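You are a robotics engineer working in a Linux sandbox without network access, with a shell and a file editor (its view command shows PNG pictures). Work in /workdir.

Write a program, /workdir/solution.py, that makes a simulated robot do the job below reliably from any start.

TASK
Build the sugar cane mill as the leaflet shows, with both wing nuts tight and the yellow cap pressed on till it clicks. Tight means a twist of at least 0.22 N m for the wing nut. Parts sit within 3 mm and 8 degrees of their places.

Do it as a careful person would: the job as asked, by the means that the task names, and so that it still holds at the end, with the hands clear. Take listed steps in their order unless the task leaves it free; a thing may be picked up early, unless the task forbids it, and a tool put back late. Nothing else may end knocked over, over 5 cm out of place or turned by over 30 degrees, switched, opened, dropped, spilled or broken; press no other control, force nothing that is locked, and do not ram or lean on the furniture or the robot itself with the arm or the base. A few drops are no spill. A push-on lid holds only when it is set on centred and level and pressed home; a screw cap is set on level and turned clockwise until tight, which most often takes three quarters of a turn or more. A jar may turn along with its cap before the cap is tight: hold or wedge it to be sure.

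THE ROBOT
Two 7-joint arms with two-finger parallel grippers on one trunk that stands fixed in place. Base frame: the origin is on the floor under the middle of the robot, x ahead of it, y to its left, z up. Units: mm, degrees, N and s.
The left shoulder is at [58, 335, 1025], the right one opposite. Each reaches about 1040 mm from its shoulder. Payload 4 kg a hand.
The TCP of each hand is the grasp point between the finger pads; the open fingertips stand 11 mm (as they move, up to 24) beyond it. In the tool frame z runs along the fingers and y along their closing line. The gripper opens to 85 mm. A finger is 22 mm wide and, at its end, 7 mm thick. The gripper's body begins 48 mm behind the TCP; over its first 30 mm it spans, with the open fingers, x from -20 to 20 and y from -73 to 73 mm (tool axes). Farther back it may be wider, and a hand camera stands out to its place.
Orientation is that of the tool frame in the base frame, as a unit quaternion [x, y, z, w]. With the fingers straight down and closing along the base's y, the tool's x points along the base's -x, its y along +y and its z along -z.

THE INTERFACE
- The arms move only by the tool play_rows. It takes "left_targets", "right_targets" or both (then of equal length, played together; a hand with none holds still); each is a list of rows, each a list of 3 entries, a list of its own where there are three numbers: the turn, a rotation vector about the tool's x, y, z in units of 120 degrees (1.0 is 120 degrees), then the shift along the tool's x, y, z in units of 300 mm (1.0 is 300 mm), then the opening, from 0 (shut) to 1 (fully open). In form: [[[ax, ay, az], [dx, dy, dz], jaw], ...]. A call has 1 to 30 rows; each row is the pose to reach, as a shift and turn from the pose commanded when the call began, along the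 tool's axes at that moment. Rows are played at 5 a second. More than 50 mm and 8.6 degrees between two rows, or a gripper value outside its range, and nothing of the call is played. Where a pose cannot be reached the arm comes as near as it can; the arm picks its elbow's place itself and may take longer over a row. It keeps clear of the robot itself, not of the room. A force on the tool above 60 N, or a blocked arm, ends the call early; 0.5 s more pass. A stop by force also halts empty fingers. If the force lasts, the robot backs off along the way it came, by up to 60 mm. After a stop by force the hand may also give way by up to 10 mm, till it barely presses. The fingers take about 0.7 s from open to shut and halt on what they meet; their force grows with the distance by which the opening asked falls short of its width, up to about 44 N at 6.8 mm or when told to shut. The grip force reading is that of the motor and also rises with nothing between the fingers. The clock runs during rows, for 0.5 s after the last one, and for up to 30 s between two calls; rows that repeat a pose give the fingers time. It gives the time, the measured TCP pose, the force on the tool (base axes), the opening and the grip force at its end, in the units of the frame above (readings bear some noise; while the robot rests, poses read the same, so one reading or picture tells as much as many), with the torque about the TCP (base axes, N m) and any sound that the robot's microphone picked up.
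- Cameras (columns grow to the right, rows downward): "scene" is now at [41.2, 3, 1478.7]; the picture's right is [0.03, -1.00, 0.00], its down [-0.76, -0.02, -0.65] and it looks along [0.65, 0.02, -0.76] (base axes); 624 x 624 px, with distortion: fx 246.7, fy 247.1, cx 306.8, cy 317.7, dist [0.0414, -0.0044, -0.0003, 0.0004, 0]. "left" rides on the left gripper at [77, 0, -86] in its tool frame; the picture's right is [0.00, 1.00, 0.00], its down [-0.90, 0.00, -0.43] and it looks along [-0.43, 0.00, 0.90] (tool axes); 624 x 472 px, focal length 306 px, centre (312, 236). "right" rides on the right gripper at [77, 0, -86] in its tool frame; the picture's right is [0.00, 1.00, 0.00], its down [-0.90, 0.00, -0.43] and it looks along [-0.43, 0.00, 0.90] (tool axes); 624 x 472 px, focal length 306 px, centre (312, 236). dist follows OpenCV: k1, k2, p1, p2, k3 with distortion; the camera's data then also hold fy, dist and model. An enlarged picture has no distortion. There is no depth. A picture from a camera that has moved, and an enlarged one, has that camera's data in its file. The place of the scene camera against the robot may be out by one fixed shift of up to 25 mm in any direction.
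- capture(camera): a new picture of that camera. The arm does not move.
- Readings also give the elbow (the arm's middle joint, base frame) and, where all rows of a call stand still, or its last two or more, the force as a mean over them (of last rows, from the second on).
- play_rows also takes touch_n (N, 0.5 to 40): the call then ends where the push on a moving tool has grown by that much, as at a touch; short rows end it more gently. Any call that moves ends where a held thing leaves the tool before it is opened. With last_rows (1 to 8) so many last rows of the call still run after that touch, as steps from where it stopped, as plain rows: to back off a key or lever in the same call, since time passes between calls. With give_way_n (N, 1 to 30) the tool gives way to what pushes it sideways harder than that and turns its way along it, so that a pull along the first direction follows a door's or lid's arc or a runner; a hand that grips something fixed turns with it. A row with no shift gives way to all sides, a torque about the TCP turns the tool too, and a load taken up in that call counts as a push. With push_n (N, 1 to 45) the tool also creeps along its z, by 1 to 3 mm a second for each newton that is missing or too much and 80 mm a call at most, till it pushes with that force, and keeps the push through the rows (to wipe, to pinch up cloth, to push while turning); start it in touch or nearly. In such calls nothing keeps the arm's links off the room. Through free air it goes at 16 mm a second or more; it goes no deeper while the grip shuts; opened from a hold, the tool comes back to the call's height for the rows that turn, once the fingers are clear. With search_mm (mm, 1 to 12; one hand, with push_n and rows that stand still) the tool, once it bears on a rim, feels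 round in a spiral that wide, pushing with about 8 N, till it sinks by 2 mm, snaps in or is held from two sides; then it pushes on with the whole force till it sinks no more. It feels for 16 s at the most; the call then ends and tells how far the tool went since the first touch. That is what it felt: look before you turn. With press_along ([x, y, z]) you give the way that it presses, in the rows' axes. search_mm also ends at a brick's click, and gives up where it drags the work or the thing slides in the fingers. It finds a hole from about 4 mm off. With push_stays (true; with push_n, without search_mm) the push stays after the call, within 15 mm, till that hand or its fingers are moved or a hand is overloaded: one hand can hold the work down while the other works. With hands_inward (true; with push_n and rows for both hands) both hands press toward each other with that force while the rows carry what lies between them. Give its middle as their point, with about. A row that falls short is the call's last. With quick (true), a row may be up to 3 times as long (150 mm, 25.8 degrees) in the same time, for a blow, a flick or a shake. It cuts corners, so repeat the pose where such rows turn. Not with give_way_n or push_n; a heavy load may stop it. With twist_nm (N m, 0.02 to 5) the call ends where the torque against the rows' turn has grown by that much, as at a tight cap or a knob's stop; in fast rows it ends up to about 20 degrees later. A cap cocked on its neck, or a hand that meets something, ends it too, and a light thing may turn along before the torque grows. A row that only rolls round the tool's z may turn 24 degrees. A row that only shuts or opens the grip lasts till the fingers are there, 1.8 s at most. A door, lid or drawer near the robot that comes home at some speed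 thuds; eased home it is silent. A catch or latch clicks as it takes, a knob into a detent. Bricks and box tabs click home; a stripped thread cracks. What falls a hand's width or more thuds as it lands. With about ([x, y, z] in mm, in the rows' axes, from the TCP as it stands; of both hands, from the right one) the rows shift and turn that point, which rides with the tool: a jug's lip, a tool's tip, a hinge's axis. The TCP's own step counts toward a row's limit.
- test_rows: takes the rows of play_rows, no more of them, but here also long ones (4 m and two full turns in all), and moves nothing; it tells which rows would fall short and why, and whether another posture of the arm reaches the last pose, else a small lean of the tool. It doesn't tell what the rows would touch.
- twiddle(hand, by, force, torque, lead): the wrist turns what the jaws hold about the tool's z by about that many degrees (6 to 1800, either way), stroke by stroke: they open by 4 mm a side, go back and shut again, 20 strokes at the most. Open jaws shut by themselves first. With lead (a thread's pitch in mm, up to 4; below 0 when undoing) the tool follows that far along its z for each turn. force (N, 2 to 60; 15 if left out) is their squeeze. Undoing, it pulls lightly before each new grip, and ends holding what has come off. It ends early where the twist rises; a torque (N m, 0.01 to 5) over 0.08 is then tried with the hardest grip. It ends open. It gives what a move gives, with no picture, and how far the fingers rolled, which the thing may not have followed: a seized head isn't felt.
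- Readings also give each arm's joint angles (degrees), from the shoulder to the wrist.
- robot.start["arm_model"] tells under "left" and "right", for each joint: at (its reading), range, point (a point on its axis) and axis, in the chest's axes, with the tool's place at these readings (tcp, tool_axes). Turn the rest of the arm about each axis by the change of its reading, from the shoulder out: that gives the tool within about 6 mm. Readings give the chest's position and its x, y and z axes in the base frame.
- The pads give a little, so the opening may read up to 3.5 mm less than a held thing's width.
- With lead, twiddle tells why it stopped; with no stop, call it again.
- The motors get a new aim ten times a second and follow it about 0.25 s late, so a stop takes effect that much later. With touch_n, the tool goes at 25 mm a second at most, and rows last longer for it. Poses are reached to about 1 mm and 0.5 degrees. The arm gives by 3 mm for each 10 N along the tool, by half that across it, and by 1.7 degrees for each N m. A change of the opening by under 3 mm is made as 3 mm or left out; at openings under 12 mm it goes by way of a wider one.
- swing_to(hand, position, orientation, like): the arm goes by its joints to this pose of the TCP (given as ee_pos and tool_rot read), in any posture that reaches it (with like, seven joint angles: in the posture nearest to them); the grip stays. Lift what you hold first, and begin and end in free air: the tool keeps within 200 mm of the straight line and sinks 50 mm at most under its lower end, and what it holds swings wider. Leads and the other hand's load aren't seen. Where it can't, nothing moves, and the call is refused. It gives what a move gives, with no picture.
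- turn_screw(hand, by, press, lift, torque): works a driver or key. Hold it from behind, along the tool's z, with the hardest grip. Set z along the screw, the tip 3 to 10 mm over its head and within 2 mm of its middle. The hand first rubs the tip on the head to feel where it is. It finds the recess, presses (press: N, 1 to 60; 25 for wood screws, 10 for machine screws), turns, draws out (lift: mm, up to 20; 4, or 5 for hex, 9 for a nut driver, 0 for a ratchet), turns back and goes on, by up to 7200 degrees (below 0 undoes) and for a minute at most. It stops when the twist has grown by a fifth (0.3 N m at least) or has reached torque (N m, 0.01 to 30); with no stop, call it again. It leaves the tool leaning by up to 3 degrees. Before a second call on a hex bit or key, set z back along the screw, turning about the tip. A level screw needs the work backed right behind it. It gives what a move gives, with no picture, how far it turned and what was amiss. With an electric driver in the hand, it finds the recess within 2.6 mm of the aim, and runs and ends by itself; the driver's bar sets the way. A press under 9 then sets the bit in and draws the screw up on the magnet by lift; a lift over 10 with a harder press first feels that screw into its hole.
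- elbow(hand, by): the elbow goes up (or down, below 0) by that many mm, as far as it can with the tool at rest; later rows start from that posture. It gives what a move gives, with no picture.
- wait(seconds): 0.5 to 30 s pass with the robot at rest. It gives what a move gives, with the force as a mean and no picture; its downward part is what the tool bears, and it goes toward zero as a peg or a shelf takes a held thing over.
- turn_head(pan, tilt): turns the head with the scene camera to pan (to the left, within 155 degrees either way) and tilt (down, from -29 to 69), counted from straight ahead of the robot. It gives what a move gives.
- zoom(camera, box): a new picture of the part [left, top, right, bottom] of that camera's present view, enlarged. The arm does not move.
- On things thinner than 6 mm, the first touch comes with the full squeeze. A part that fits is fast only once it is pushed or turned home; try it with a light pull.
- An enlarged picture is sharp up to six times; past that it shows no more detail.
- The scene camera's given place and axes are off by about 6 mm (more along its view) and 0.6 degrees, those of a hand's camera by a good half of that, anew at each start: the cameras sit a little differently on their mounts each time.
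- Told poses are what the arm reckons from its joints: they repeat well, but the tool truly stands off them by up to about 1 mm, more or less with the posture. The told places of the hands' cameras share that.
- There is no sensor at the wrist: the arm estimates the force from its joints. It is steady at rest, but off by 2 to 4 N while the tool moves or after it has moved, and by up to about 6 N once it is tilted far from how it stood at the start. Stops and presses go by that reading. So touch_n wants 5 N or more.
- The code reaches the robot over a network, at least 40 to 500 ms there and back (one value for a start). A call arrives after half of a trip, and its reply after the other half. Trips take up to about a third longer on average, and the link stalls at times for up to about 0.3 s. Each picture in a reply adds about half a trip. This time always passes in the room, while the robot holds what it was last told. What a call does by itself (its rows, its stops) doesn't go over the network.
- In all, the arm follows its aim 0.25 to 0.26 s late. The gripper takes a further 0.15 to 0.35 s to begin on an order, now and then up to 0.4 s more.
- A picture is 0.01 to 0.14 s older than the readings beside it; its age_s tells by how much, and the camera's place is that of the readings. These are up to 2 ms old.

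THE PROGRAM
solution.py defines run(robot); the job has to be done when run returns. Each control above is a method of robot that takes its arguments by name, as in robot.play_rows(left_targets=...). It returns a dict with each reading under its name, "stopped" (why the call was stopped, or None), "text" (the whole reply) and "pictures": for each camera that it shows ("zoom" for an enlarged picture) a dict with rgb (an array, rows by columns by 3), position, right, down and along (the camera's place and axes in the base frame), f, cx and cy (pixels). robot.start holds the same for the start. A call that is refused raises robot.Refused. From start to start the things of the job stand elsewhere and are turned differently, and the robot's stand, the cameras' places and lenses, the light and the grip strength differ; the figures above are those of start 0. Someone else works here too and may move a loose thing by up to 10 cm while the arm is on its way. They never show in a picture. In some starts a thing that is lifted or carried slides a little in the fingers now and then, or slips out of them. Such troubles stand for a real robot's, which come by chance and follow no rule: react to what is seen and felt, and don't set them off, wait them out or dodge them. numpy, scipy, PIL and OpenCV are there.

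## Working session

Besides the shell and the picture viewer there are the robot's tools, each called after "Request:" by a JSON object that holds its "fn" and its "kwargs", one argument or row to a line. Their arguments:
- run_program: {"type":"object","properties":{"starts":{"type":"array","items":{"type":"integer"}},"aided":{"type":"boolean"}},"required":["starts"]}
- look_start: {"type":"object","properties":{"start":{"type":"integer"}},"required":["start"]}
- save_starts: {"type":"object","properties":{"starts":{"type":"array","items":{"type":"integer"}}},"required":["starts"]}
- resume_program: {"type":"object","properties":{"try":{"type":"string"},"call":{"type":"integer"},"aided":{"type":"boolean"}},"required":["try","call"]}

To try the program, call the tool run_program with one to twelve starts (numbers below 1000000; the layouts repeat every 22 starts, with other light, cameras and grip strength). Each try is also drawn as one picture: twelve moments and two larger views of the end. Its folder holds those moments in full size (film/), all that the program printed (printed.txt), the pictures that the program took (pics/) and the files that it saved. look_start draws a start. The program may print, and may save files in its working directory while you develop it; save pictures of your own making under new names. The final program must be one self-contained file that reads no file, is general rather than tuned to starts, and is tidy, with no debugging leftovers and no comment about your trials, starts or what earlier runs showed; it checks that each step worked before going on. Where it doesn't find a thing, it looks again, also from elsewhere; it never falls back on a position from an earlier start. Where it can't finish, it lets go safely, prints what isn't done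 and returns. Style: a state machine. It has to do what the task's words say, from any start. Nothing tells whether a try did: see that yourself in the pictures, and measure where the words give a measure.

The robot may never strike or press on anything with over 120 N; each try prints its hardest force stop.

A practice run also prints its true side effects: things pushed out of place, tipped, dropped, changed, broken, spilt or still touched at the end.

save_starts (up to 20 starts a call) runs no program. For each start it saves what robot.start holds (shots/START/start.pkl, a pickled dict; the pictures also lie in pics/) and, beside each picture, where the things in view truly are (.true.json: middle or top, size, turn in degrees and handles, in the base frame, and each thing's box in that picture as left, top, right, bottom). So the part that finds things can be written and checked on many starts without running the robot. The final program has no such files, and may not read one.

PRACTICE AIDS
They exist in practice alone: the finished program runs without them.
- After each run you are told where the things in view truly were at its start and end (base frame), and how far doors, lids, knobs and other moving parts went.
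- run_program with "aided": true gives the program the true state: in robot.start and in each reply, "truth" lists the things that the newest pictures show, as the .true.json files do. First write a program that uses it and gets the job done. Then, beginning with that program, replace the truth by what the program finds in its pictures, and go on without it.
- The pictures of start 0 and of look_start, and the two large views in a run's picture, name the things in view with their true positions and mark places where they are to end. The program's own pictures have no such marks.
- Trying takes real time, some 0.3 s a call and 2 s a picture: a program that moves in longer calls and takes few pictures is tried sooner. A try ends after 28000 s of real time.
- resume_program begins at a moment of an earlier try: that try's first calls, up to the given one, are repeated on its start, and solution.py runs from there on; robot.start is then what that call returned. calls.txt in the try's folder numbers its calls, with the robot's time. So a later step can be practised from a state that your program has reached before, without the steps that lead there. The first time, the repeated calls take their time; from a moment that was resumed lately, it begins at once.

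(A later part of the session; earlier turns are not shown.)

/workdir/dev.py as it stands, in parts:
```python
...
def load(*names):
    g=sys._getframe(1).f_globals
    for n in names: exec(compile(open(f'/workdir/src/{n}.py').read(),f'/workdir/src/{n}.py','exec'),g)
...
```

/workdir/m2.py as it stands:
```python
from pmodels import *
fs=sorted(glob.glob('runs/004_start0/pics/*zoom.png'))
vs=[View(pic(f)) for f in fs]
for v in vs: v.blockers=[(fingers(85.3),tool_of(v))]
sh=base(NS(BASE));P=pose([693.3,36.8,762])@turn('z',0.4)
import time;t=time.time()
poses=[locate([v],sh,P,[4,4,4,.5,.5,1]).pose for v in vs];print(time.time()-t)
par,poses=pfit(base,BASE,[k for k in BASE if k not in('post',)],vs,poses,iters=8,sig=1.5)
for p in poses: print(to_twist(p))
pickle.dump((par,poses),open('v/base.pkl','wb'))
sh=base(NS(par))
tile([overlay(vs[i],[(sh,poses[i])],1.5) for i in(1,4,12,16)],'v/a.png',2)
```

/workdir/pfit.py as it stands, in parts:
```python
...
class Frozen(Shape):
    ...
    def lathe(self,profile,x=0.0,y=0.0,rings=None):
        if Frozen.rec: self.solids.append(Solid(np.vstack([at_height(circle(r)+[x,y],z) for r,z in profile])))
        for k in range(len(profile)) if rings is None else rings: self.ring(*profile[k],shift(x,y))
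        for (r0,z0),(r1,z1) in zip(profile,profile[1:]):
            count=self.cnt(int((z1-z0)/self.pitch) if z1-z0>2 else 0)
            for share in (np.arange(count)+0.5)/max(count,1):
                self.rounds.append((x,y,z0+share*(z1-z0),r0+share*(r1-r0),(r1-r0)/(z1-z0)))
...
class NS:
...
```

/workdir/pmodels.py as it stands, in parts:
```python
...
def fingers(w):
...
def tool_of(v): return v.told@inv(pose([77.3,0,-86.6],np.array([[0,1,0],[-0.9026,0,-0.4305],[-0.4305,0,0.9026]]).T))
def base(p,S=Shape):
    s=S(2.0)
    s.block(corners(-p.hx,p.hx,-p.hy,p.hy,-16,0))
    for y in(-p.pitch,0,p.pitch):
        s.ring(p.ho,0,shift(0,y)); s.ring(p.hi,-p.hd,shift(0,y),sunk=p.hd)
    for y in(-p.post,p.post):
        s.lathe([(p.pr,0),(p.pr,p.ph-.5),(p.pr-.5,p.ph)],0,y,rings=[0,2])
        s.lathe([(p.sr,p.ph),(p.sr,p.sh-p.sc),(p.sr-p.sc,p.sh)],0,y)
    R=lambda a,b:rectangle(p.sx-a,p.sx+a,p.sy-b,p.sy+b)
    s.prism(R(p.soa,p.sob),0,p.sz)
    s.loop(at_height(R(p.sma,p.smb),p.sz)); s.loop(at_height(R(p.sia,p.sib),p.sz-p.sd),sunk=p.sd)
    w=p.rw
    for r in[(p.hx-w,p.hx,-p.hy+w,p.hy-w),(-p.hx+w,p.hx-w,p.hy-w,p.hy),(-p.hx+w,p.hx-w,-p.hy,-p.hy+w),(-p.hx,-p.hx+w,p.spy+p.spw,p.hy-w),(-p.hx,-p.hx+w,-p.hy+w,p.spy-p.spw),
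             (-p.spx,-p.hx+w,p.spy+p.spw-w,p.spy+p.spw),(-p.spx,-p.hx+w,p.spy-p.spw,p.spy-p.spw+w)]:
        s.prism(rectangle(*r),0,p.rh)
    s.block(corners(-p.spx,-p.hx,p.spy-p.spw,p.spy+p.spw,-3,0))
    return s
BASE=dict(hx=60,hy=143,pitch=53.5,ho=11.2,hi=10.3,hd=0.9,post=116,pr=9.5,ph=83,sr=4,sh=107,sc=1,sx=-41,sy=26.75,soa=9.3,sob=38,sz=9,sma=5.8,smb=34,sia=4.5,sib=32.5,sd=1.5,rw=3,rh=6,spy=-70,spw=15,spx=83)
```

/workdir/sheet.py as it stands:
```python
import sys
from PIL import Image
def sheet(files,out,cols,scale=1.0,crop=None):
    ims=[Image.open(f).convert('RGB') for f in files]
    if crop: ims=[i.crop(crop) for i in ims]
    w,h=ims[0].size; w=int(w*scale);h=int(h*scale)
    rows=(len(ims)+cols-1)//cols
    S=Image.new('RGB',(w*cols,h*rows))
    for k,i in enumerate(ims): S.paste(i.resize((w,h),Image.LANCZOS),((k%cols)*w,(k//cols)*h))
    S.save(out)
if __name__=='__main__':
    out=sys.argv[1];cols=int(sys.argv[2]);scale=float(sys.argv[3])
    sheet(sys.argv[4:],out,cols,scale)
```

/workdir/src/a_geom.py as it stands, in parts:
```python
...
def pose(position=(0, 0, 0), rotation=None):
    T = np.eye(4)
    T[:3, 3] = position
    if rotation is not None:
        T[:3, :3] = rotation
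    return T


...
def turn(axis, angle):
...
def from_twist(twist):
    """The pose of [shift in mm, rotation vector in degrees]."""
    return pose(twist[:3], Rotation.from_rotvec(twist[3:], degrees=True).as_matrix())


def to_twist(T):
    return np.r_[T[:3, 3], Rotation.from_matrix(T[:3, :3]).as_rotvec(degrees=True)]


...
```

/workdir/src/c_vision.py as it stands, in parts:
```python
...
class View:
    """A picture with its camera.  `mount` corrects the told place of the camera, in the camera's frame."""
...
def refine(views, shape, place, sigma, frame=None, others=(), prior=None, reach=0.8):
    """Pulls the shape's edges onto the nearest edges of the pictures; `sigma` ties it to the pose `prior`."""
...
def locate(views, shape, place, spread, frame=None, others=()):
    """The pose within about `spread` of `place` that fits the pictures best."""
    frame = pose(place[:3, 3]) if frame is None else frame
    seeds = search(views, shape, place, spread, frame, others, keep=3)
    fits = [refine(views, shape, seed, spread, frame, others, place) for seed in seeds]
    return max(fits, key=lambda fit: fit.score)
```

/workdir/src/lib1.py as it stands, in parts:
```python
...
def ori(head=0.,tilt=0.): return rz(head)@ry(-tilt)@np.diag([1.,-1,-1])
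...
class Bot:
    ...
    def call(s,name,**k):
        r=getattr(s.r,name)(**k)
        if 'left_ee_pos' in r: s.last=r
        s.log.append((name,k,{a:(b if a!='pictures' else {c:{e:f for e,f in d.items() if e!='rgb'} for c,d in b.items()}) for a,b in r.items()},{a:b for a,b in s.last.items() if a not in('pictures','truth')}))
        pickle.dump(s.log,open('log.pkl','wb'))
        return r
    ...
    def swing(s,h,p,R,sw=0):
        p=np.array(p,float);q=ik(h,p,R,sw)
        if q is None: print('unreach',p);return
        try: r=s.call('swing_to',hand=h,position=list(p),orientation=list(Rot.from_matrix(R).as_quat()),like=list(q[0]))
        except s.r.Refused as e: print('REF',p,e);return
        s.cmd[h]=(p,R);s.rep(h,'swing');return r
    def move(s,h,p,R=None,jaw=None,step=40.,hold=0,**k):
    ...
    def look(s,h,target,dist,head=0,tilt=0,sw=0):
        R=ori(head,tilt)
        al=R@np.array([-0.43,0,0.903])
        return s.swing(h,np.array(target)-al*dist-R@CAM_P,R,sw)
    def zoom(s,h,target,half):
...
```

View /workdir/v/a.png

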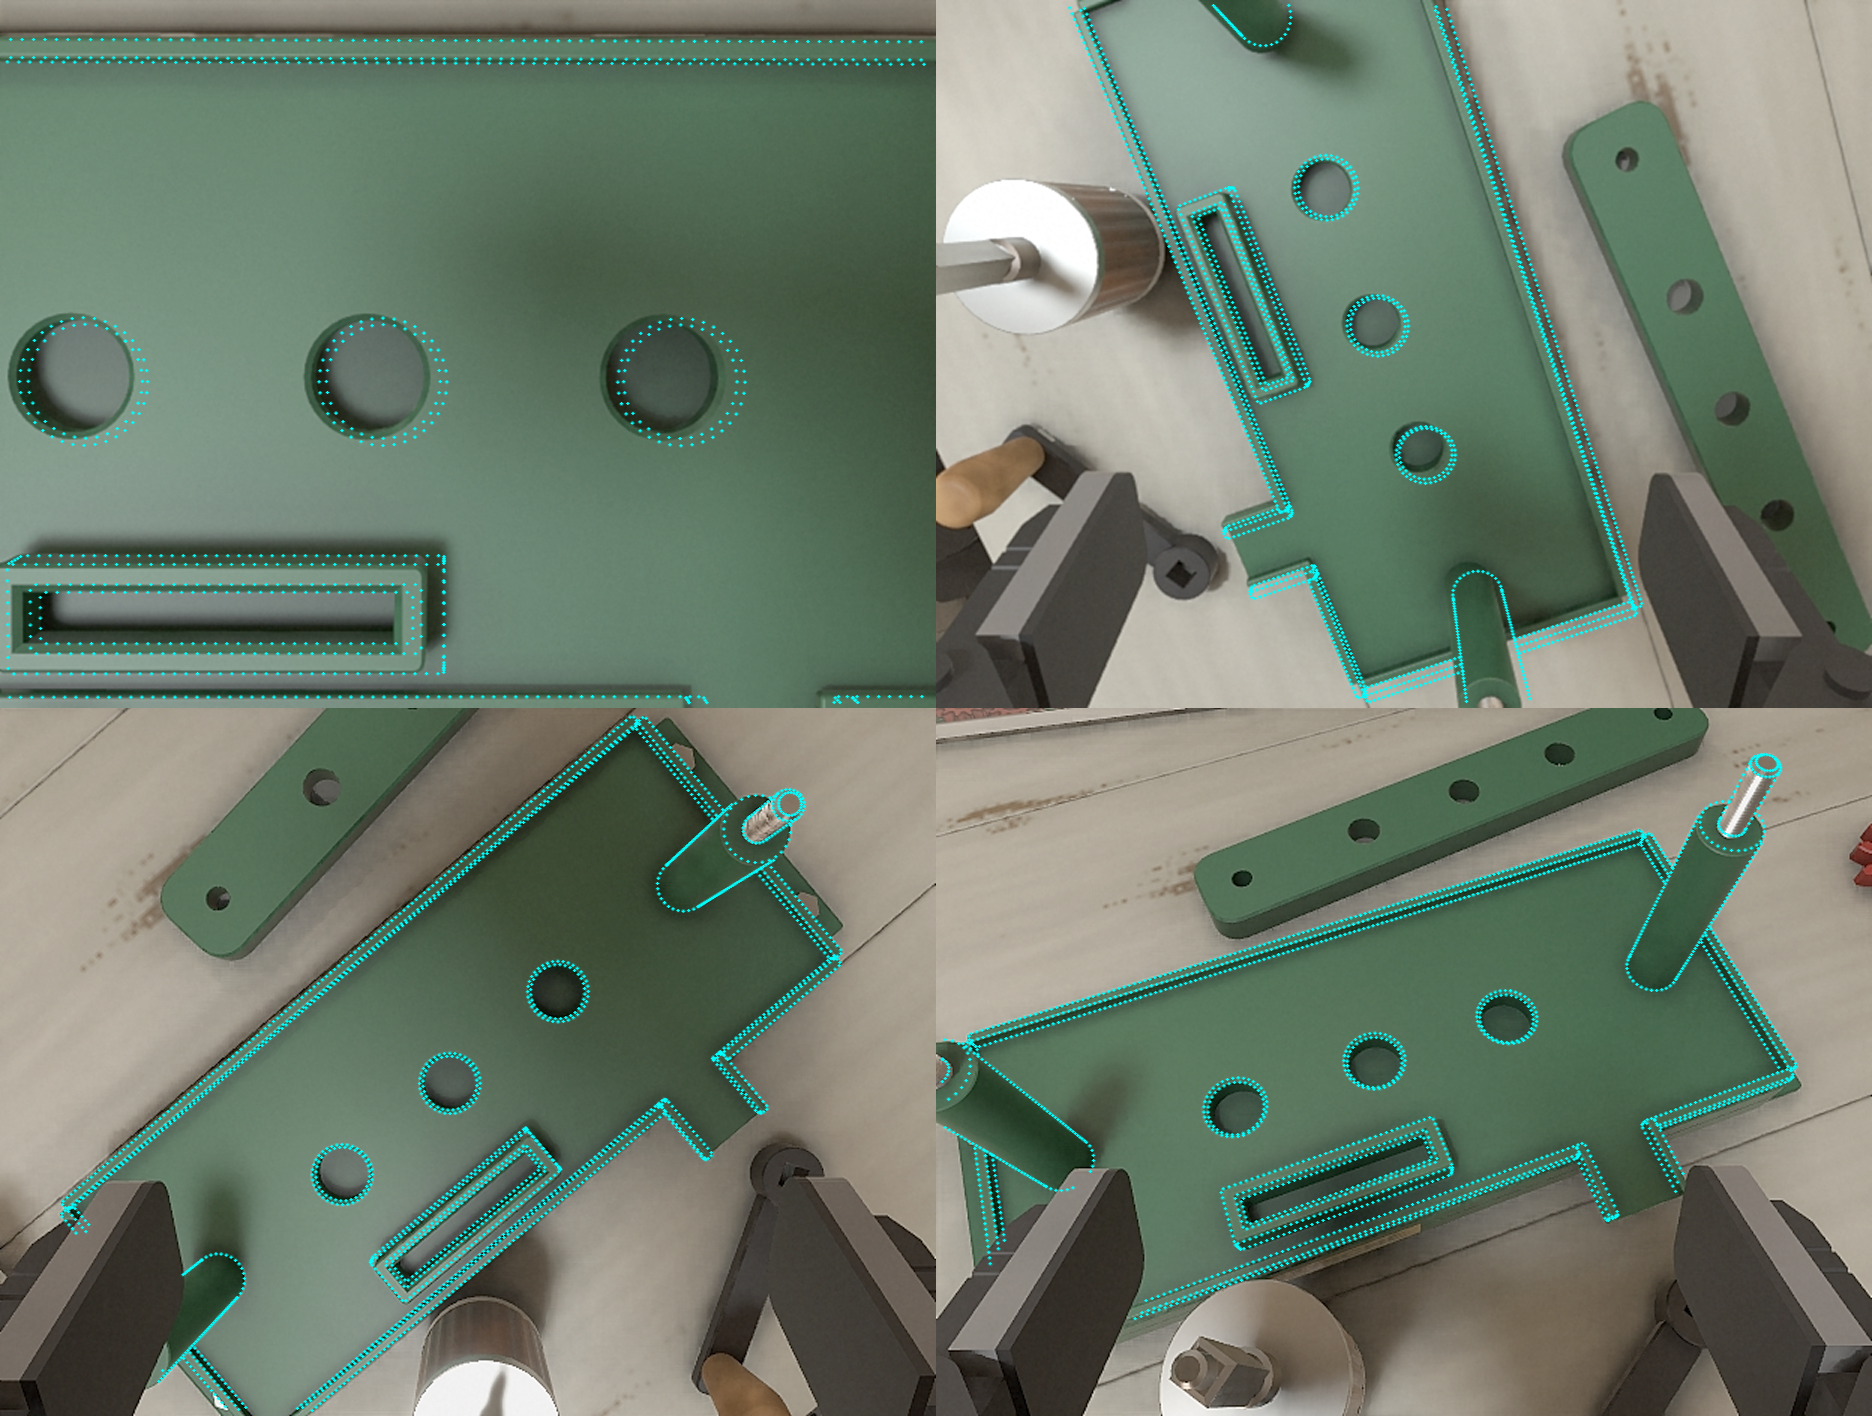

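```bash
cd /workdir; python3 - <<'E'
s=open('pmodels.py').read()
s=s.replace("    s=S(2.0)\n","    s=S(1.0)\n").replace("    for y in(-p.post,p.post):\n        s.lathe([(p.pr,0)","    for y in(-p.post,p.post):\n        s.pitch=2.5\n        s.lathe([(p.pr,0)").replace("        s.lathe([(p.sr,p.ph)","        s.pitch=1.0\n        s.lathe([(p.sr,p.ph)")
s=s.replace("    R=lambda a,b","    s.pitch=2.5\n    R=lambda a,b").replace("    w=p.rw\n","    w=p.rw;s.pitch=9\n")
s=s.replace("BASE=dict(hx=60,hy=143,pitch=53.5,ho=11.2,hi=10.3,hd=0.9,post=116,pr=9.5,ph=83,sr=4,sh=107,sc=1,sx=-41,sy=26.75,soa=9.3,sob=38,sz=9,sma=5.8,smb=34,sia=4.5,sib=32.5,sd=1.5,rw=3,rh=6,spy=-70,spw=15,spx=83)",
"BASE=dict(hx=60,hy=143,pitch=54,ho=11.5,hi=10.3,hd=1.2,post=116,pr=10,ph=82,sr=4,sh=106,sc=1,sx=-41,sy=27,soa=9.5,sob=38,sz=10,sma=6,smb=34,sia=4.5,sib=32.5,sd=1.5,rw=3,rh=5,spy=-70,spw=15,spx=84)")
open('pmodels.py','w').write(s)
s=open('m2.py').read()
s=s.replace("poses=[locate([v],sh,P,[4,4,4,.5,.5,1]).pose for v in vs]","poses=[]\nfor i in range(0,20,2):\n    poses+=[locate(vs[i:i+2],sh,P,[9,9,7,1,1,1]).pose]*2\npass").replace("not in('post',)","not in('pitch',)")
open('m2.py','w').write(s)
E
python3 m2.py
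```

```text
9.623684167861938
hx=60.26(0.04), hy=143.12(0.11), ho=11.51(0.01), hi=10.32(0.01), hd=1.31(0.08), post=116.00(0.09), pr=9.97(0.03), ph=80.45(0.23), sr=3.97(0.03), sh=105.75(0.22), sc=1.09(0.07), sx=-40.82(0.03), sy=27.23(0.05), soa=9.73(0.03), sob=38.17(0.05), sz=10.46(0.15), sma=6.14(0.03), smb=34.17(0.07), sia=4.15(0.02), sib=32.61(0.07), sd=0.25(0.17), rw=3.08(0.04), rh=5.50(0.12), spy=-69.90(0.08), spw=14.95(0.08), spx=84.07(0.35)
scores [0.75 0.85 0.73 0.85 0.71 0.74 0.76 0.8  0.74 0.87 0.8  0.83 0.78 0.86 0.79 0.84 0.79 0.83 0.8  0.81]
[690.98  43.81 753.61   0.38   0.    -0.25]
[690.98  43.86 753.57   0.4    0.38  -0.26]
[689.51  43.71 753.69   0.38   0.19  -0.28]
[689.56  43.6  753.66   0.4    0.23  -0.29]
[688.19  41.24 753.91   0.38   0.16  -0.28]
[688.15  41.3  754.08   0.54   0.18  -0.29]
[692.72  43.61 753.71   0.37   0.11  -0.26]
[692.97  43.54 753.47   0.77  -2.21  -0.14]
[692.    43.54 753.87   0.17  -0.16  -0.27]
[691.91  43.48 753.67   0.12  -0.03  -0.27]
[694.71  38.91 762.28  -0.22  -0.39   0.25]
[694.72  38.83 762.05  -0.1   -0.36   0.24]
[692.91  35.85 762.19  -0.44  -0.15   0.24]
[692.88  35.81 762.06  -0.31  -0.75   0.24]
[690.89  35.09 761.57  -0.54  -0.02   0.29]
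[690.9   34.98 761.8   -0.86   0.57   0.29]
[692.99  37.77 763.88  -0.4   -0.16   0.15]
[693.26  37.69 763.78  -0.48  -0.59   0.14]
[694.17  42.37 761.83   0.27  -0.34   0.26]
[694.22  42.33 761.95   0.34   0.08   0.25]
```

```bash
cd /workdir; cat > m3.py <<'E'
from pmodels import *
fs=sorted(glob.glob('runs/004_start0/pics/*zoom.png'))
vs=[View(pic(f)) for f in fs]
for v in vs: v.blockers=[(fingers(85.3),tool_of(v))]
L=[x for x in pickle.load(open('runs/004_start0/log.pkl','rb')) if x[0]=='zoom']
par,poses=pickle.load(open('v/base.pkl','rb'))
par={**BASE,'hx':60.2,'ph':81,'sx':-41,'soa':9.7,'sob':38.15,'sma':6.1,'smb':34.15,'sia':4.5,'sib':32.6,'sd':1.5,'rh':5.3}
sh=base(NS(par))
nom=pose([77.3,0,-86.6],np.array([[0,1,0],[-0.9026,0,-0.4305],[-0.4305,0,0.9026]]).T)
for h,idx in(('right',range(0,10,2)),('left',range(10,20,2))):
    rel=[];tolds=[[],[]]
    for i in idx:
        f=refine(vs[i:i+2],sh,poses[i],np.array([3,3,3,1,1,1.]),reach=0.5)
        rel.append(inv(vs[i].pose)@f.pose);tolds[0].append(vs[i].told)
        last=L[i][3];tolds[1].append(pose(last[h+'_ee_pos'],Rotation.from_quat(last[h+'_tool_rot']).as_matrix())@nom)
    for hyp in(0,1):
        def res(x):
            X=from_twist(x[:6]);B=pose(x[6:9])@turn('z',x[9])
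            r=[to_twist(inv(B)@c@X@m)*[1,1,1,2,2,6] for c,m in zip(tolds[hyp],rel)]
            return np.r_[np.concatenate(r)/0.3,x[:3]/4,x[3:6]/0.4]
        o=least_squares(res,np.r_[np.zeros(6),693,38,760,0]);print(h,hyp,o.x);print((o.fun[:30]*0.3).reshape(5,6)/[1,1,1,2,2,6])
E
python3 m3.py
```

```text
right 0 [  0.93   0.02  -7.2   -0.06   0.26   0.01 690.79  41.5  760.75  -0.29]
[[-0.06  0.07 -0.1   0.04  0.11  0.01]
 [ 0.12  0.1   0.02  0.04  0.05 -0.01]
 [-0.14 -0.    0.33  0.17  0.04  0.03]
 [ 0.13 -0.17 -0.3   0.1  -0.02 -0.05]
 [-0.05 -0.    0.04 -0.    0.1   0.02]]
right 1 [  1.64   0.27  -5.93  -0.07   0.17   0.05 690.14  40.67 758.95  -0.29]
[[-0.09  0.2  -0.63 -0.    0.11  0.01]
 [ 0.14 -0.17  0.05  0.    0.04  0.04]
 [-0.11  0.08  1.03  0.11  0.1   0.09]
 [ 0.12  0.08  0.04  0.12 -0.03 -0.06]
 [-0.06 -0.18 -0.49  0.04  0.02 -0.07]]
left 0 [  0.29   2.37   1.13  -0.44  -0.24   0.33 690.13  39.85 761.12  -0.1 ]
[[ 0.04 -0.03  0.08 -0.01  0.07  0.01]
 [-0.19 -0.06  0.05 -0.06  0.03  0.  ]
 [ 0.06 -0.07  0.28 -0.07 -0.03  0.01]
 [ 0.12 -0.05 -0.41 -0.05 -0.07 -0.02]
 [-0.02  0.2   0.    0.11  0.13 -0.  ]]
left 1 [ -0.2    2.22   2.1   -0.5   -0.22   0.31 690.34  39.83 760.8   -0.04]
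[[ 0.16  0.29 -1.03  0.03  0.03  0.05]
 [-0.04 -0.16  0.43 -0.08  0.01  0.  ]
 [ 0.04  0.06  0.27  0.06 -0.04  0.04]
 [-0.13 -0.13  0.03 -0.07 -0.06 -0.01]
 [-0.03 -0.05  0.3   0.07  0.05 -0.08]]
```

```bash
cd /workdir; cat src/lib1.py > solution.py; cat >> solution.py <<'E'
def run(robot):
    b=Bot(robot)
    b.swing('right',[430,-300,1000],ori(0,0));b.swing('left',[430,380,1000],ori(0,0))
    c=np.array([660,25,760.])
    for h,sg in(('right',1),('left',-1)):
        for k,(head,tilt,d) in enumerate([(0,25,300),(60*sg,20,300),(-40*sg,20,300),(40*sg,50,300),(20*sg,0,260)]):
            if b.look(h,c,d,head,tilt,0): b.zoom(h,c,130)
            if k==0:
                b.call('zoom',camera=h,box=[110,270,290,406]);b.call('zoom',camera=h,box=[334,270,514,406])
                b.move(h,b.cmd[h][0],jaw=0.4);b.call('zoom',camera=h,box=[212,240,412,391])
                b.move(h,b.cmd[h][0],jaw=1.)
        b.swing(h,[430,-sg*340,1000],ori(0,0))
E
```

```text
(no output)
```

Request:
{"fn": "run_program", "kwargs": {
  "starts": [1,2,3,4]
}}

```text
start 1: the program ran to its end; ended at 104 s after 32 calls; force stops 0; side effects: none; picture: runs/006_start1/film.png
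truly, at the start (base frame, mm): brass bush middle [789.0, 288.0, 729.0], turned 117.0 degrees; short roller middle [782.0, 420.0, 782.0], turned 86.0 degrees; red gear wheel middle [727.0, -307.0, 731.0], turned -177.0 degrees; brass bush middle [730.0, -212.0, 729.0], turned -107.0 degrees; long drive roller middle [462.0, 371.0, 796.0], turned -71.0 degrees; red gear wheel middle [620.0, -247.0, 731.0], turned -120.0 degrees; brass bush middle [558.0, -174.0, 729.0], turned -91.0 degrees; short roller middle [780.0, 142.0, 782.0], turned -69.0 degrees; red gear wheel middle [593.0, -453.0, 731.0], turned -151.0 degrees; cane guide middle [568.0, 253.0, 759.0], turned 3.0 degrees; top beam middle [512.0, 65.0, 728.0], turned -87.0 degrees; mill crank middle [488.0, -175.0, 755.0], turned 104.0 degrees; wing nut middle [724.0, 247.0, 730.0], turned -89.0 degrees; wing nut middle [606.0, 560.0, 730.0], turned -169.0 degrees; yellow shaft cap middle [788.0, -117.0, 728.0], turned 99.0 degrees; wooden roller holder middle [562.0, 363.0, 731.0], turned -87.0 degrees
truly, at the end (base frame, mm): brass bush middle [789.0, 288.0, 729.0], turned 117.0 degrees; short roller middle [782.0, 420.0, 782.0], turned 86.0 degrees; red gear wheel middle [727.0, -307.0, 731.0], turned -177.0 degrees; brass bush middle [730.0, -212.0, 729.0], turned -107.0 degrees; long drive roller middle [462.0, 371.0, 796.0], turned -71.0 degrees; red gear wheel middle [620.0, -247.0, 731.0], turned -120.0 degrees; brass bush middle [558.0, -174.0, 729.0], turned -91.0 degrees; short roller middle [780.0, 142.0, 782.0], turned -69.0 degrees; red gear wheel middle [593.0, -453.0, 731.0], turned -151.0 degrees; cane guide middle [568.0, 253.0, 759.0], turned 3.0 degrees; top beam middle [512.0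, 65.0, 728.0], turned -87.0 degrees; mill crank middle [488.0, -175.0, 755.0], turned 104.0 degrees; wing nut middle [724.0, 247.0, 730.0], turned -89.0 degrees; wing nut middle [606.0, 560.0, 730.0], turned -169.0 degrees; yellow shaft cap middle [788.0, -117.0, 728.0], turned 99.0 degrees; wooden roller holder middle [562.0, 363.0, 731.0], turned -87.0 degrees
err [-0.3  0.1  0.3] [-0.23  0.11 -0.11] sw -2 [  4  12  -1 102   0  66  -5] F [-0.6, 0.7, 2.3] w 85.1 t 8.2 
swing left [ 430.  380. 1000.] err [-0.2  0.5  0.3] [-0.11  0.   -0.11] sw 0 [ -5  12   3 102  -1  66   9] F [-1.1, -2.6, 0.8] w 85.1 t 16.9 
swing right [628.99  25.   949.55] err [-0.19  0.1  -0.55] [-0.22  0.04 -0.05] sw -1 [ 39  40   1  71  20  50 -49] F [-0.3, -1.1, 0.2] w 85.1 t 20.0 
move right [628.99  25.   949.55] err [-0.39  0.2  -0.15] [-0.09  0.04 -0.14] sw -1 [ 39  40   1  71  20  50 -49] F [-0.1, -1.3, 0.3] w 34.0 t 21.8 
move right [628.99  25.   949.55] err [-0.39  0.2  -0.15] [-0.09  0.04 -0.14] sw -1 [ 39  40   1  71  20  50 -49] F [-0.2, -1.3, 0.4] w 84.8 t 23.5 
swing right [652.81  12.55 951.53] err [-0.21  0.55 -0.53] [ 0.12  0.15 -0.27] sw -2 [ 25  44   0  62 -14  58  41] F [0.6, -2.0, -0.8] w 84.8 t 28.9 
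swing right [648.99  34.24 951.53] err [ 0.51  0.26 -0.53] [0.24 0.19 0.02] sw -2 [ 40  57   1  35  18  85 -81] F [-1.1, -1.0, 0.7] w 84.8 t 35.9 
swing right [577.1  -44.56 918.69] err [ 0.6  -0.24 -0.39] [-0.27  0.1  -0.24] sw 2 [  26   29    6  121 -139   25  152] F [0.0, -0.4, 0.8] w 84.8 t 48.5 
unreach [692.7   36.9  908.78]
swing right [ 430. -340. 1000.] err [ 0.5  0.3 -0.1] [ 0.11 -0.23 -0.11] sw -1 [ -2  11   0 103   0  66   2] F [-0.1, 0.5, -0.1] w 84.8 t 57.0 
swing left [628.99  25.   949.55] err [-0.09 -0.3   0.05] [0.22 0.04 0.05] sw 1 [ 35  36   0  79  20  46 -46] F [-0.9, -0.4, 0.4] w 85.1 t 60.5 
move left [628.99  25.   949.55] err [-0.09 -0.1   0.25] [0.09 0.04 0.14] sw 1 [ 35  36   0  79  20  46 -46] F [-0.9, -0.5, 0.2] w 34.4 t 62.6 
move left [628.99  25.   949.55] err [-0.09 -0.2   0.25] [0.09 0.04 0.14] sw 1 [ 35  36   0  79  20  46 -46] F [-1.0, -0.6, 0.2] w 84.8 t 64.5 
swing left [652.81  37.45 951.53] err [-0.01  0.45 -0.73] [-0.16  0.01  0.03] sw 3 [ 19  41  -1  67 -14  57  46] F [-1.8, -0.4, -0.4] w 84.8 t 69.9 
swing left [648.99  15.76 951.53] err [-0.19  0.34 -0.23] [-0.17  0.11 -0.27] sw 0 [ 38  50   2  49  18  77 -80] F [-1.1, 0.0, 1.3] w 84.8 t 77.2 
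swing left [577.1   94.56 918.69] err [ 0.2  -0.06 -0.39] [0.2  0.23 0.18] sw -0 [  16   28    3  124 -131   28  151] F [-0.8, -0.6, -0.1] w 84.8 t 89.8 
swing left [692.7   13.1  908.78] err [-0.6  -0.1  -0.08] [-0.11  0.02  0.19] sw 7 [ 27  71   7   9  -7 100  -6] F [-0.7, 0.4, 0.7] w 84.8 t 98.8 
swing left [ 430.  340. 1000.] err [-0.3  0.  -0.3] [-0.11 -0.11 -0.23] sw 1 [  0  11   2 103  -1  66   3] F [0.9, -0.3, -0.2] w 84.8 t 103.9

start 2: the program ran to its end; ended at 121 s after 32 calls; force stops 0; side effects: none; picture: runs/006_start2/film.png
truly, at the start (base frame, mm): brass bush middle [767.0, 142.0, 729.0], turned -108.0 degrees; short roller middle [808.0, 470.0, 782.0], turned 122.0 degrees; red gear wheel middle [642.0, -229.0, 731.0], turned -31.0 degrees; brass bush middle [794.0, -325.0, 729.0], turned 52.0 degrees; long drive roller middle [462.0, 440.0, 745.0], turned 89.0 degrees; red gear wheel middle [784.0, -188.0, 731.0], turned -139.0 degrees; brass bush middle [468.0, -50.0, 729.0], turned -21.0 degrees; short roller middle [735.0, 41.0, 782.0], turned -112.0 degrees; red gear wheel middle [512.0, -418.0, 731.0], turned 64.0 degrees; cane guide middle [589.0, 302.0, 759.0], turned 0.0 degrees; top beam middle [534.0, 56.0, 728.0], turned 89.0 degrees; mill crank middle [635.0, -412.0, 755.0], turned 147.0 degrees; wing nut middle [764.0, 268.0, 730.0], turned -102.0 degrees; wing nut middle [471.0, 220.0, 730.0], turned 111.0 degrees; yellow shaft cap middle [596.0, -307.0, 728.0], turned 11.0 degrees; wooden roller holder middle [590.0, 412.0, 731.0], turned -90.0 degrees
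truly, at the end (base frame, mm): brass bush middle [767.0, 142.0, 729.0], turned -108.0 degrees; short roller middle [808.0, 470.0, 782.0], turned 122.0 degrees; red gear wheel middle [642.0, -229.0, 731.0], turned -31.0 degrees; brass bush middle [794.0, -325.0, 729.0], turned 52.0 degrees; long drive roller middle [462.0, 440.0, 745.0], turned 89.0 degrees; red gear wheel middle [784.0, -188.0, 731.0], turned -139.0 degrees; brass bush middle [468.0, -50.0, 729.0], turned -21.0 degrees; short roller middle [735.0, 41.0, 782.0], turned -112.0 degrees; red gear wheel middle [512.0, -418.0, 731.0], turned 64.0 degrees; cane guide middle [589.0, 302.0, 759.0], turned 0.0 degrees; top beam middle [534.0, 56.0, 728.0], turned 89.0 degrees; mill crank middle [635.0, -412.0, 755.0], turned 147.0 degrees; wing nut middle [764.0, 268.0, 730.0], turned -102.0 degrees; wing nut middle [471.0, 220.0, 730.0], turned 111.0 degrees; yellow shaft cap middle [596.0, -307.0, 728.0], turned 11.0 degrees; wooden roller holder middle [590.0, 412.0, 731.0], turned -90.0 degrees
0.] err [ 0.3  0.3 -0.2] [-0.23 -0.23 -0.11] sw -2 [  2  12  -3 102   1  66  -6] F [0.5, -1.8, 0.2] w 85.1 t 8.6 
swing left [ 430.  380. 1000.] err [-0.3  0.3  0.4] [ 0.23 -0.11 -0.23] sw 2 [ -8  12  -1 102   0  66   8] F [-0.3, 0.2, -0.6] w 85.1 t 17.2 
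swing right [628.99  25.   949.55] err [-0.09  0.7   0.15] [-0.22  0.04 -0.05] sw -1 [ 40  40   1  71  19  50 -49] F [1.3, -3.1, 1.0] w 85.1 t 20.8 
move right [628.99  25.   949.55] err [0.01 0.2  0.25] [-0.22  0.04 -0.05] sw -1 [ 40  40   1  71  19  50 -49] F [1.3, -3.1, 1.0] w 34.0 t 25.5 
move right [628.99  25.   949.55] err [0.01 0.2  0.25] [-0.22  0.04 -0.05] sw -1 [ 40  40   1  71  19  50 -49] F [1.2, -3.2, 1.1] w 85.1 t 28.3 
swing right [652.81  12.55 951.53] err [ 0.09 -0.25  0.07] [-0.2   0.22 -0.19] sw -2 [ 25  44   0  61 -14  59  40] F [0.3, -1.1, -0.1] w 85.1 t 34.0 
swing right [648.99  34.24 951.53] err [0.11 0.46 0.07] [ 0.13  0.23 -0.  ] sw -2 [ 41  57   2  35  18  85 -81] F [1.8, -1.2, -0.4] w 85.1 t 42.1 
swing right [577.1  -44.56 918.69] err [-0.3   0.26  0.21] [ 0.04  0.16 -0.07] sw 1 [  25   29    5  121 -139   25  152] F [-0.7, -0.5, 1.6] w 85.1 t 55.8 
unreach [692.7   36.9  908.78]
swing right [ 430. -340. 1000.] err [-0.2  0.4  0.6] [0.   0.23 0.11] sw -1 [ -2  11   0 102   0  66   2] F [0.6, -1.8, -0.1] w 85.1 t 65.4 
swing left [628.99  25.   949.55] err [-0.19 -0.5  -0.65] [ 0.16  0.18 -0.2 ] sw 1 [ 35  36   1  78  18  46 -45] F [-0.4, 2.9, -0.4] w 85.1 t 69.4 
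move left [628.99  25.   949.55] err [-0.19 -0.1  -0.25] [ 0.16  0.18 -0.2 ] sw 1 [ 35  36   1  79  18  46 -45] F [-0.4, 3.1, -0.2] w 34.0 t 73.9 
move left [628.99  25.   949.55] err [-0.09 -0.1  -0.25] [ 0.16  0.18 -0.2 ] sw 1 [ 35  36   1  79  18  46 -45] F [-0.4, 3.0, -0.1] w 84.7 t 76.8 
swing left [652.81  37.45 951.53] err [0.69 0.15 0.07] [ 0.1  -0.    0.06] sw 2 [ 20  41   0  67 -15  57  46] F [0.0, 1.0, -1.8] w 84.7 t 82.7 
swing left [648.99  15.76 951.53] err [-0.19  0.14 -0.33] [-0.13  0.23  0.  ] sw 1 [ 37  51   2  48  18  77 -80] F [0.3, 1.5, -0.5] w 84.7 t 91.0 
swing left [577.1   94.56 918.69] err [-0.    0.24 -0.49] [-0.22  0.11  0.14] sw -1 [  16   28    4  124 -131   29  151] F [1.4, 1.1, -0.7] w 84.7 t 104.7 
swing left [692.7   13.1  908.78] err [-0.3  -0.4   0.12] [-0.25 -0.07 -0.15] sw 4 [ 27  70   8  10  -8 100  -6] F [0.5, 0.6, -0.8] w 84.7 t 114.5 
swing left [ 430.  340. 1000.] err [-0.1  0.4  0. ] [-0.11 -0.23  0.  ] sw 1 [  0  11   2 103  -1  66   2] F [-0.7, 0.2, -0.7] w 84.7 t 120.7

start 3: the program ran to its end; ended at 102 s after 32 calls; force stops 0; side effects: none; picture: runs/006_start3/film.png
truly, at the start (base frame, mm): brass bush middle [765.0, 327.0, 729.0], turned -133.0 degrees; short roller middle [690.0, 267.0, 782.0], turned 160.0 degrees; red gear wheel middle [512.0, 1.0, 731.0], turned 38.0 degrees; brass bush middle [483.0, -248.0, 729.0], turned -123.0 degrees; long drive roller middle [659.0, 451.0, 796.0], turned 27.0 degrees; red gear wheel middle [710.0, -351.0, 731.0], turned -12.0 degrees; brass bush middle [511.0, -134.0, 729.0], turned 68.0 degrees; short roller middle [689.0, 358.0, 782.0], turned -61.0 degrees; red gear wheel middle [583.0, -392.0, 731.0], turned -17.0 degrees; cane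 guide middle [546.0, 203.0, 759.0], turned 3.0 degrees; top beam middle [777.0, 10.0, 728.0], turned -107.0 degrees; mill crank middle [584.0, -260.0, 755.0], turned 167.0 degrees; wing nut middle [501.0, 85.0, 730.0], turned -116.0 degrees; wing nut middle [517.0, 483.0, 730.0], turned -50.0 degrees; yellow shaft cap middle [845.0, -316.0, 728.0], turned 22.0 degrees
truly, at the end (base frame, mm): brass bush middle [765.0, 327.0, 729.0], turned -133.0 degrees; short roller middle [690.0, 267.0, 782.0], turned 160.0 degrees; red gear wheel middle [512.0, 1.0, 731.0], turned 38.0 degrees; brass bush middle [483.0, -248.0, 729.0], turned -123.0 degrees; long drive roller middle [659.0, 451.0, 796.0], turned 27.0 degrees; red gear wheel middle [710.0, -351.0, 731.0], turned -12.0 degrees; brass bush middle [511.0, -134.0, 729.0], turned 68.0 degrees; short roller middle [689.0, 358.0, 782.0], turned -61.0 degrees; red gear wheel middle [583.0, -392.0, 731.0], turned -17.0 degrees; cane guide middle [546.0, 203.0, 759.0], turned 3.0 degrees; top beam middle [777.0, 10.0, 728.0], turned -107.0 degrees; mill crank middle [584.0, -260.0, 755.0], turned 167.0 degrees; wing nut middle [501.0, 85.0, 730.0], turned -116.0 degrees; wing nut middle [517.0, 483.0, 730.0], turned -50.0 degrees; yellow shaft cap middle [845.0, -316.0, 728.0], turned 22.0 degrees; wooden roller holder middle [541.0, 313.0, 731.0], turned -87.0 degrees
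. 1000.] err [-0.5  0.3  0. ] [0.23 0.   0.23] sw -2 [  2  12  -2 102   0  66  -5] F [0.5, 0.7, -0.7] w 85.1 t 8.4 
swing left [ 430.  380. 1000.] err [-0.5  0.6 -0.1] [0.   0.23 0.34] sw 1 [ -8  12   0 102   0  66   8] F [0.2, -0.3, 1.0] w 85.1 t 16.2 
swing right [628.99  25.   949.55] err [ 0.41  0.3  -0.25] [-0.2  -0.07 -0.16] sw -1 [ 40  40   1  71  20  50 -49] F [0.8, -1.7, -0.2] w 85.1 t 19.2 
move right [628.99  25.   949.55] err [-0.09  0.1  -0.05] [-0.06 -0.18 -0.25] sw -1 [ 40  40   1  72  20  50 -50] F [1.3, -0.9, 0.6] w 34.0 t 20.8 
move right [628.99  25.   949.55] err [-0.09  0.2   0.15] [-0.06 -0.18 -0.25] sw -1 [ 40  40   1  72  20  50 -50] F [1.5, -1.0, 0.4] w 85.1 t 22.5 
swing right [652.81  12.55 951.53] err [0.39 0.45 0.27] [-0.15  0.12 -0.2 ] sw -2 [ 25  44   1  61 -14  59  41] F [0.7, -0.3, 1.7] w 85.1 t 27.8 
swing right [648.99  34.24 951.53] err [ 0.31 -0.34 -0.23] [ 0.12  0.09 -0.25] sw -1 [ 41  57   2  35  18  85 -81] F [-1.5, -0.9, 0.2] w 85.1 t 34.7 
swing right [577.1  -44.56 918.69] err [-0.1  -0.44  0.31] [-0.16 -0.03 -0.08] sw 2 [  26   29    6  122 -139   25  152] F [0.5, -1.2, 0.2] w 85.1 t 47.3 
unreach [692.7   36.9  908.78]
swing right [ 430. -340. 1000.] err [ 0.2  0.4 -0.3] [0.23 0.23 0.  ] sw -1 [ -2  12   0 102   0  66   2] F [1.9, 0.2, 0.4] w 85.1 t 55.7 
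swing left [628.99  25.   949.55] err [-0.49 -0.5   0.05] [ 0.25  0.04 -0.06] sw 1 [ 35  36   0  78  19  46 -46] F [-1.0, -0.4, 2.2] w 85.1 t 59.2 
move left [628.99  25.   949.55] err [-0.59  0.    0.15] [ 0.25  0.04 -0.06] sw 1 [ 35  36   0  79  19  46 -46] F [-1.0, -0.3, 2.2] w 33.7 t 61.0 
move left [628.99  25.   949.55] err [-0.09  0.   -0.15] [ 0.14  0.04 -0.09] sw 1 [ 35  36   0  78  19  46 -46] F [-0.3, -0.8, 1.8] w 85.1 t 62.9 
swing left [652.81  37.45 951.53] err [-0.01  0.25  0.17] [ 0.18  0.06 -0.2 ] sw 2 [ 20  41   0  67 -15  57  46] F [-1.1, -0.7, -0.1] w 85.1 t 68.2 
swing left [648.99  15.76 951.53] err [ 0.31 -0.26 -0.53] [-0.05 -0.01  0.03] sw 1 [ 37  51   1  48  19  77 -80] F [-1.6, 0.2, 2.0] w 85.1 t 75.5 
swing left [577.1   94.56 918.69] err [0.3  0.24 0.01] [-0.34  0.11 -0.18] sw -0 [  16   28    3  124 -130   29  151] F [0.4, -0.6, 1.4] w 85.1 t 87.9 
swing left [692.7   13.1  908.78] err [-0.4   0.4  -0.48] [0.04 0.23 0.19] sw 12 [ 27  72   4   7  -4 102  -6] F [-0.8, -0.6, 1.6] w 85.1 t 96.9 
swing left [ 430.  340. 1000.] err [-0.6  0.3  0.1] [-0.23  0.    0.23] sw 1 [ -1  11   1 103   0  66   2] F [-1.1, 0.2, -0.2] w 85.1 t 101.9

start 4: the program ran to its end; ended at 103 s after 32 calls; force stops 0; side effects: none; picture: runs/006_start4/film.png
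truly, at the start (base frame, mm): brass bush middle [826.0, 271.0, 729.0], turned -34.0 degrees; short roller middle [624.0, 435.0, 782.0], turned -56.0 degrees; red gear wheel middle [795.0, -277.0, 731.0], turned -105.0 degrees; brass bush middle [742.0, 92.0, 729.0], turned -143.0 degrees; long drive roller middle [548.0, 186.0, 796.0], turned -158.0 degrees; red gear wheel middle [786.0, -13.0, 731.0], turned 167.0 degrees; brass bush middle [669.0, -259.0, 729.0], turned 88.0 degrees; short roller middle [736.0, 478.0, 782.0], turned 135.0 degrees; red gear wheel middle [565.0, -390.0, 731.0], turned -14.0 degrees; cane guide middle [496.0, 275.0, 759.0], turned -6.0 degrees; top beam middle [489.0, -8.0, 728.0], turned -93.0 degrees; mill crank middle [508.0, -258.0, 755.0], turned 52.0 degrees; wing nut middle [735.0, 304.0, 730.0], turned 62.0 degrees; wing nut middle [725.0, 580.0, 730.0], turned 114.0 degrees; yellow shaft cap middle [593.0, -465.0, 728.0], turned -81.0 degrees; wooden roller holder middle [508.0, 384.0, 731.0], turned -96.0 degrees
truly, at the end (base frame, mm): brass bush middle [826.0, 271.0, 729.0], turned -34.0 degrees; short roller middle [624.0, 435.0, 782.0], turned -56.0 degrees; red gear wheel middle [795.0, -277.0, 731.0], turned -105.0 degrees; brass bush middle [742.0, 92.0, 729.0], turned -143.0 degrees; long drive roller middle [548.0, 186.0, 796.0], turned -158.0 degrees; red gear wheel middle [786.0, -13.0, 731.0], turned 167.0 degrees; brass bush middle [669.0, -259.0, 729.0], turned 88.0 degrees; short roller middle [736.0, 478.0, 782.0], turned 135.0 degrees; red gear wheel middle [565.0, -390.0, 731.0], turned -14.0 degrees; cane guide middle [496.0, 275.0, 759.0], turned -6.0 degrees; top beam middle [489.0, -8.0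, 728.0], turned -93.0 degrees; mill crank middle [508.0, -258.0, 755.0], turned 52.0 degrees; wing nut middle [735.0, 304.0, 730.0], turned 62.0 degrees; wing nut middle [725.0, 580.0, 730.0], turned 114.0 degrees; yellow shaft cap middle [593.0, -465.0, 728.0], turned -81.0 degrees; wooden roller holder middle [508.0, 384.0, 731.0], turned -96.0 degrees
swing right [ 430. -300. 1000.] err [-0.4 -0.2  0.2] [-0.23  0.11  0.23] sw -1 [  7  12   2 102   0  66  -4] F [0.2, 0.2, -0.3] w 85.1 t 8.0 
swing left [ 430.  380. 1000.] err [-0.5 -0.1 -0.4] [ 0.    0.11 -0.34] sw 1 [ -8  12   0 102   0  66   8] F [1.3, 0.0, -0.2] w 85.1 t 16.8 
swing right [628.99  25.   949.55] err [-0.19  0.4  -0.35] [0.09 0.18 0.14] sw -1 [ 39  40   1  71  19  50 -49] F [0.6, -0.8, 0.0] w 85.1 t 19.8 
move right [628.99  25.   949.55] err [-0.19  0.1   0.05] [0.09 0.18 0.14] sw -1 [ 39  40   1  71  19  50 -49] F [0.2, -0.7, 0.1] w 33.9 t 21.6 
move right [628.99  25.   949.55] err [-0.09  0.1   0.05] [0.09 0.18 0.14] sw -1 [ 39  40   1  71  19  50 -49] F [0.3, -0.6, 0.1] w 85.1 t 23.3 
swing right [652.81  12.55 951.53] err [ 0.39 -0.45 -0.13] [-0.11  0.25 -0.02] sw -2 [ 24  44   0  61 -13  59  40] F [0.9, -0.5, 0.5] w 85.1 t 28.6 
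swing right [648.99  34.24 951.53] err [-0.19 -0.64 -0.23] [-0.05  0.17  0.2 ] sw -3 [ 40  57   1  35  19  85 -81] F [-0.2, 1.3, 0.6] w 85.1 t 35.6 
swing right [577.1  -44.56 918.69] err [0.3  0.16 0.01] [-0.    0.14  0.03] sw 1 [  25   29    5  121 -139   25  152] F [1.6, 0.4, 0.5] w 85.1 t 48.3 
unreach [692.7   36.9  908.78]
swing right [ 430. -340. 1000.] err [ 0.1 -0.2  0. ] [0.23 0.   0.  ] sw -1 [  1  11   3 103  -1  66   3] F [0.4, -0.1, 0.0] w 85.1 t 56.8 
swing left [628.99  25.   949.55] err [-0.19 -0.4  -0.15] [0.06 0.18 0.25] sw 1 [ 35  36   0  78  19  46 -46] F [1.6, 0.7, -0.1] w 85.1 t 60.3 
move left [628.99  25.   949.55] err [-0.29 -0.1   0.15] [0.06 0.04 0.25] sw 1 [ 35  36   0  78  19  46 -46] F [1.7, 0.7, -0.4] w 33.6 t 62.2 
move left [628.99  25.   949.55] err [-0.19 -0.1   0.15] [0.06 0.04 0.25] sw 1 [ 35  36   0  78  19  46 -46] F [1.7, 0.7, -0.4] w 85.1 t 64.0 
swing left [652.81  37.45 951.53] err [0.09 0.25 0.07] [ 0.01  0.03 -0.11] sw 2 [ 20  41   0  67 -15  57  46] F [-0.1, -0.5, -0.5] w 85.1 t 69.4 
swing left [648.99  15.76 951.53] err [-0.59  0.24  0.17] [-0.18  0.09 -0.13] sw 1 [ 37  50   2  49  19  77 -80] F [1.8, 0.2, 1.1] w 85.1 t 76.7 
swing left [577.1   94.56 918.69] err [-0.2  -0.46 -0.19] [ 0.    0.14 -0.03] sw 0 [  15   28    2  124 -131   28  152] F [0.0, -0.6, -0.2] w 85.1 t 89.2 
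swing left [692.7   13.1  908.78] err [-0.2  -0.5   0.12] [ 0.21 -0.15 -0.04] sw 10 [ 27  71   7   8  -6 101  -6] F [0.9, 0.0, 0.1] w 85.1 t 98.2 
swing left [ 430.  340. 1000.] err [0.  0.  0.5] [0.   0.11 0.  ] sw 1 [  0  11   2 102   0  66   2] F [1.0, -0.7, -0.3] w 85.1 t 103.3
```

```bash
cd /workdir; ls runs; ls -l --time-style=full-iso runs/*/calls.txt | tail -4; d=runs/006_start1; python3 sheet.py v/a.png 3 1.0 $(ls $d/pics/*zoom.png | sed -n '2,4p')
```

```text
002_start0
003_start0
004_start0
005_start0
006_start1
006_start2
006_start3
006_start4
-rw-r--r-- 1 agent agent  543 1970-01-01 00:00:00.000000000 +0000 runs/006_start1/calls.txt
-rw-r--r-- 1 agent agent  547 1970-01-01 00:00:00.000000000 +0000 runs/006_start2/calls.txt
-rw-r--r-- 1 agent agent  543 1970-01-01 00:00:00.000000000 +0000 runs/006_start3/calls.txt
-rw-r--r-- 1 agent agent  543 1970-01-01 00:00:00.000000000 +0000 runs/006_start4/calls.txt
```

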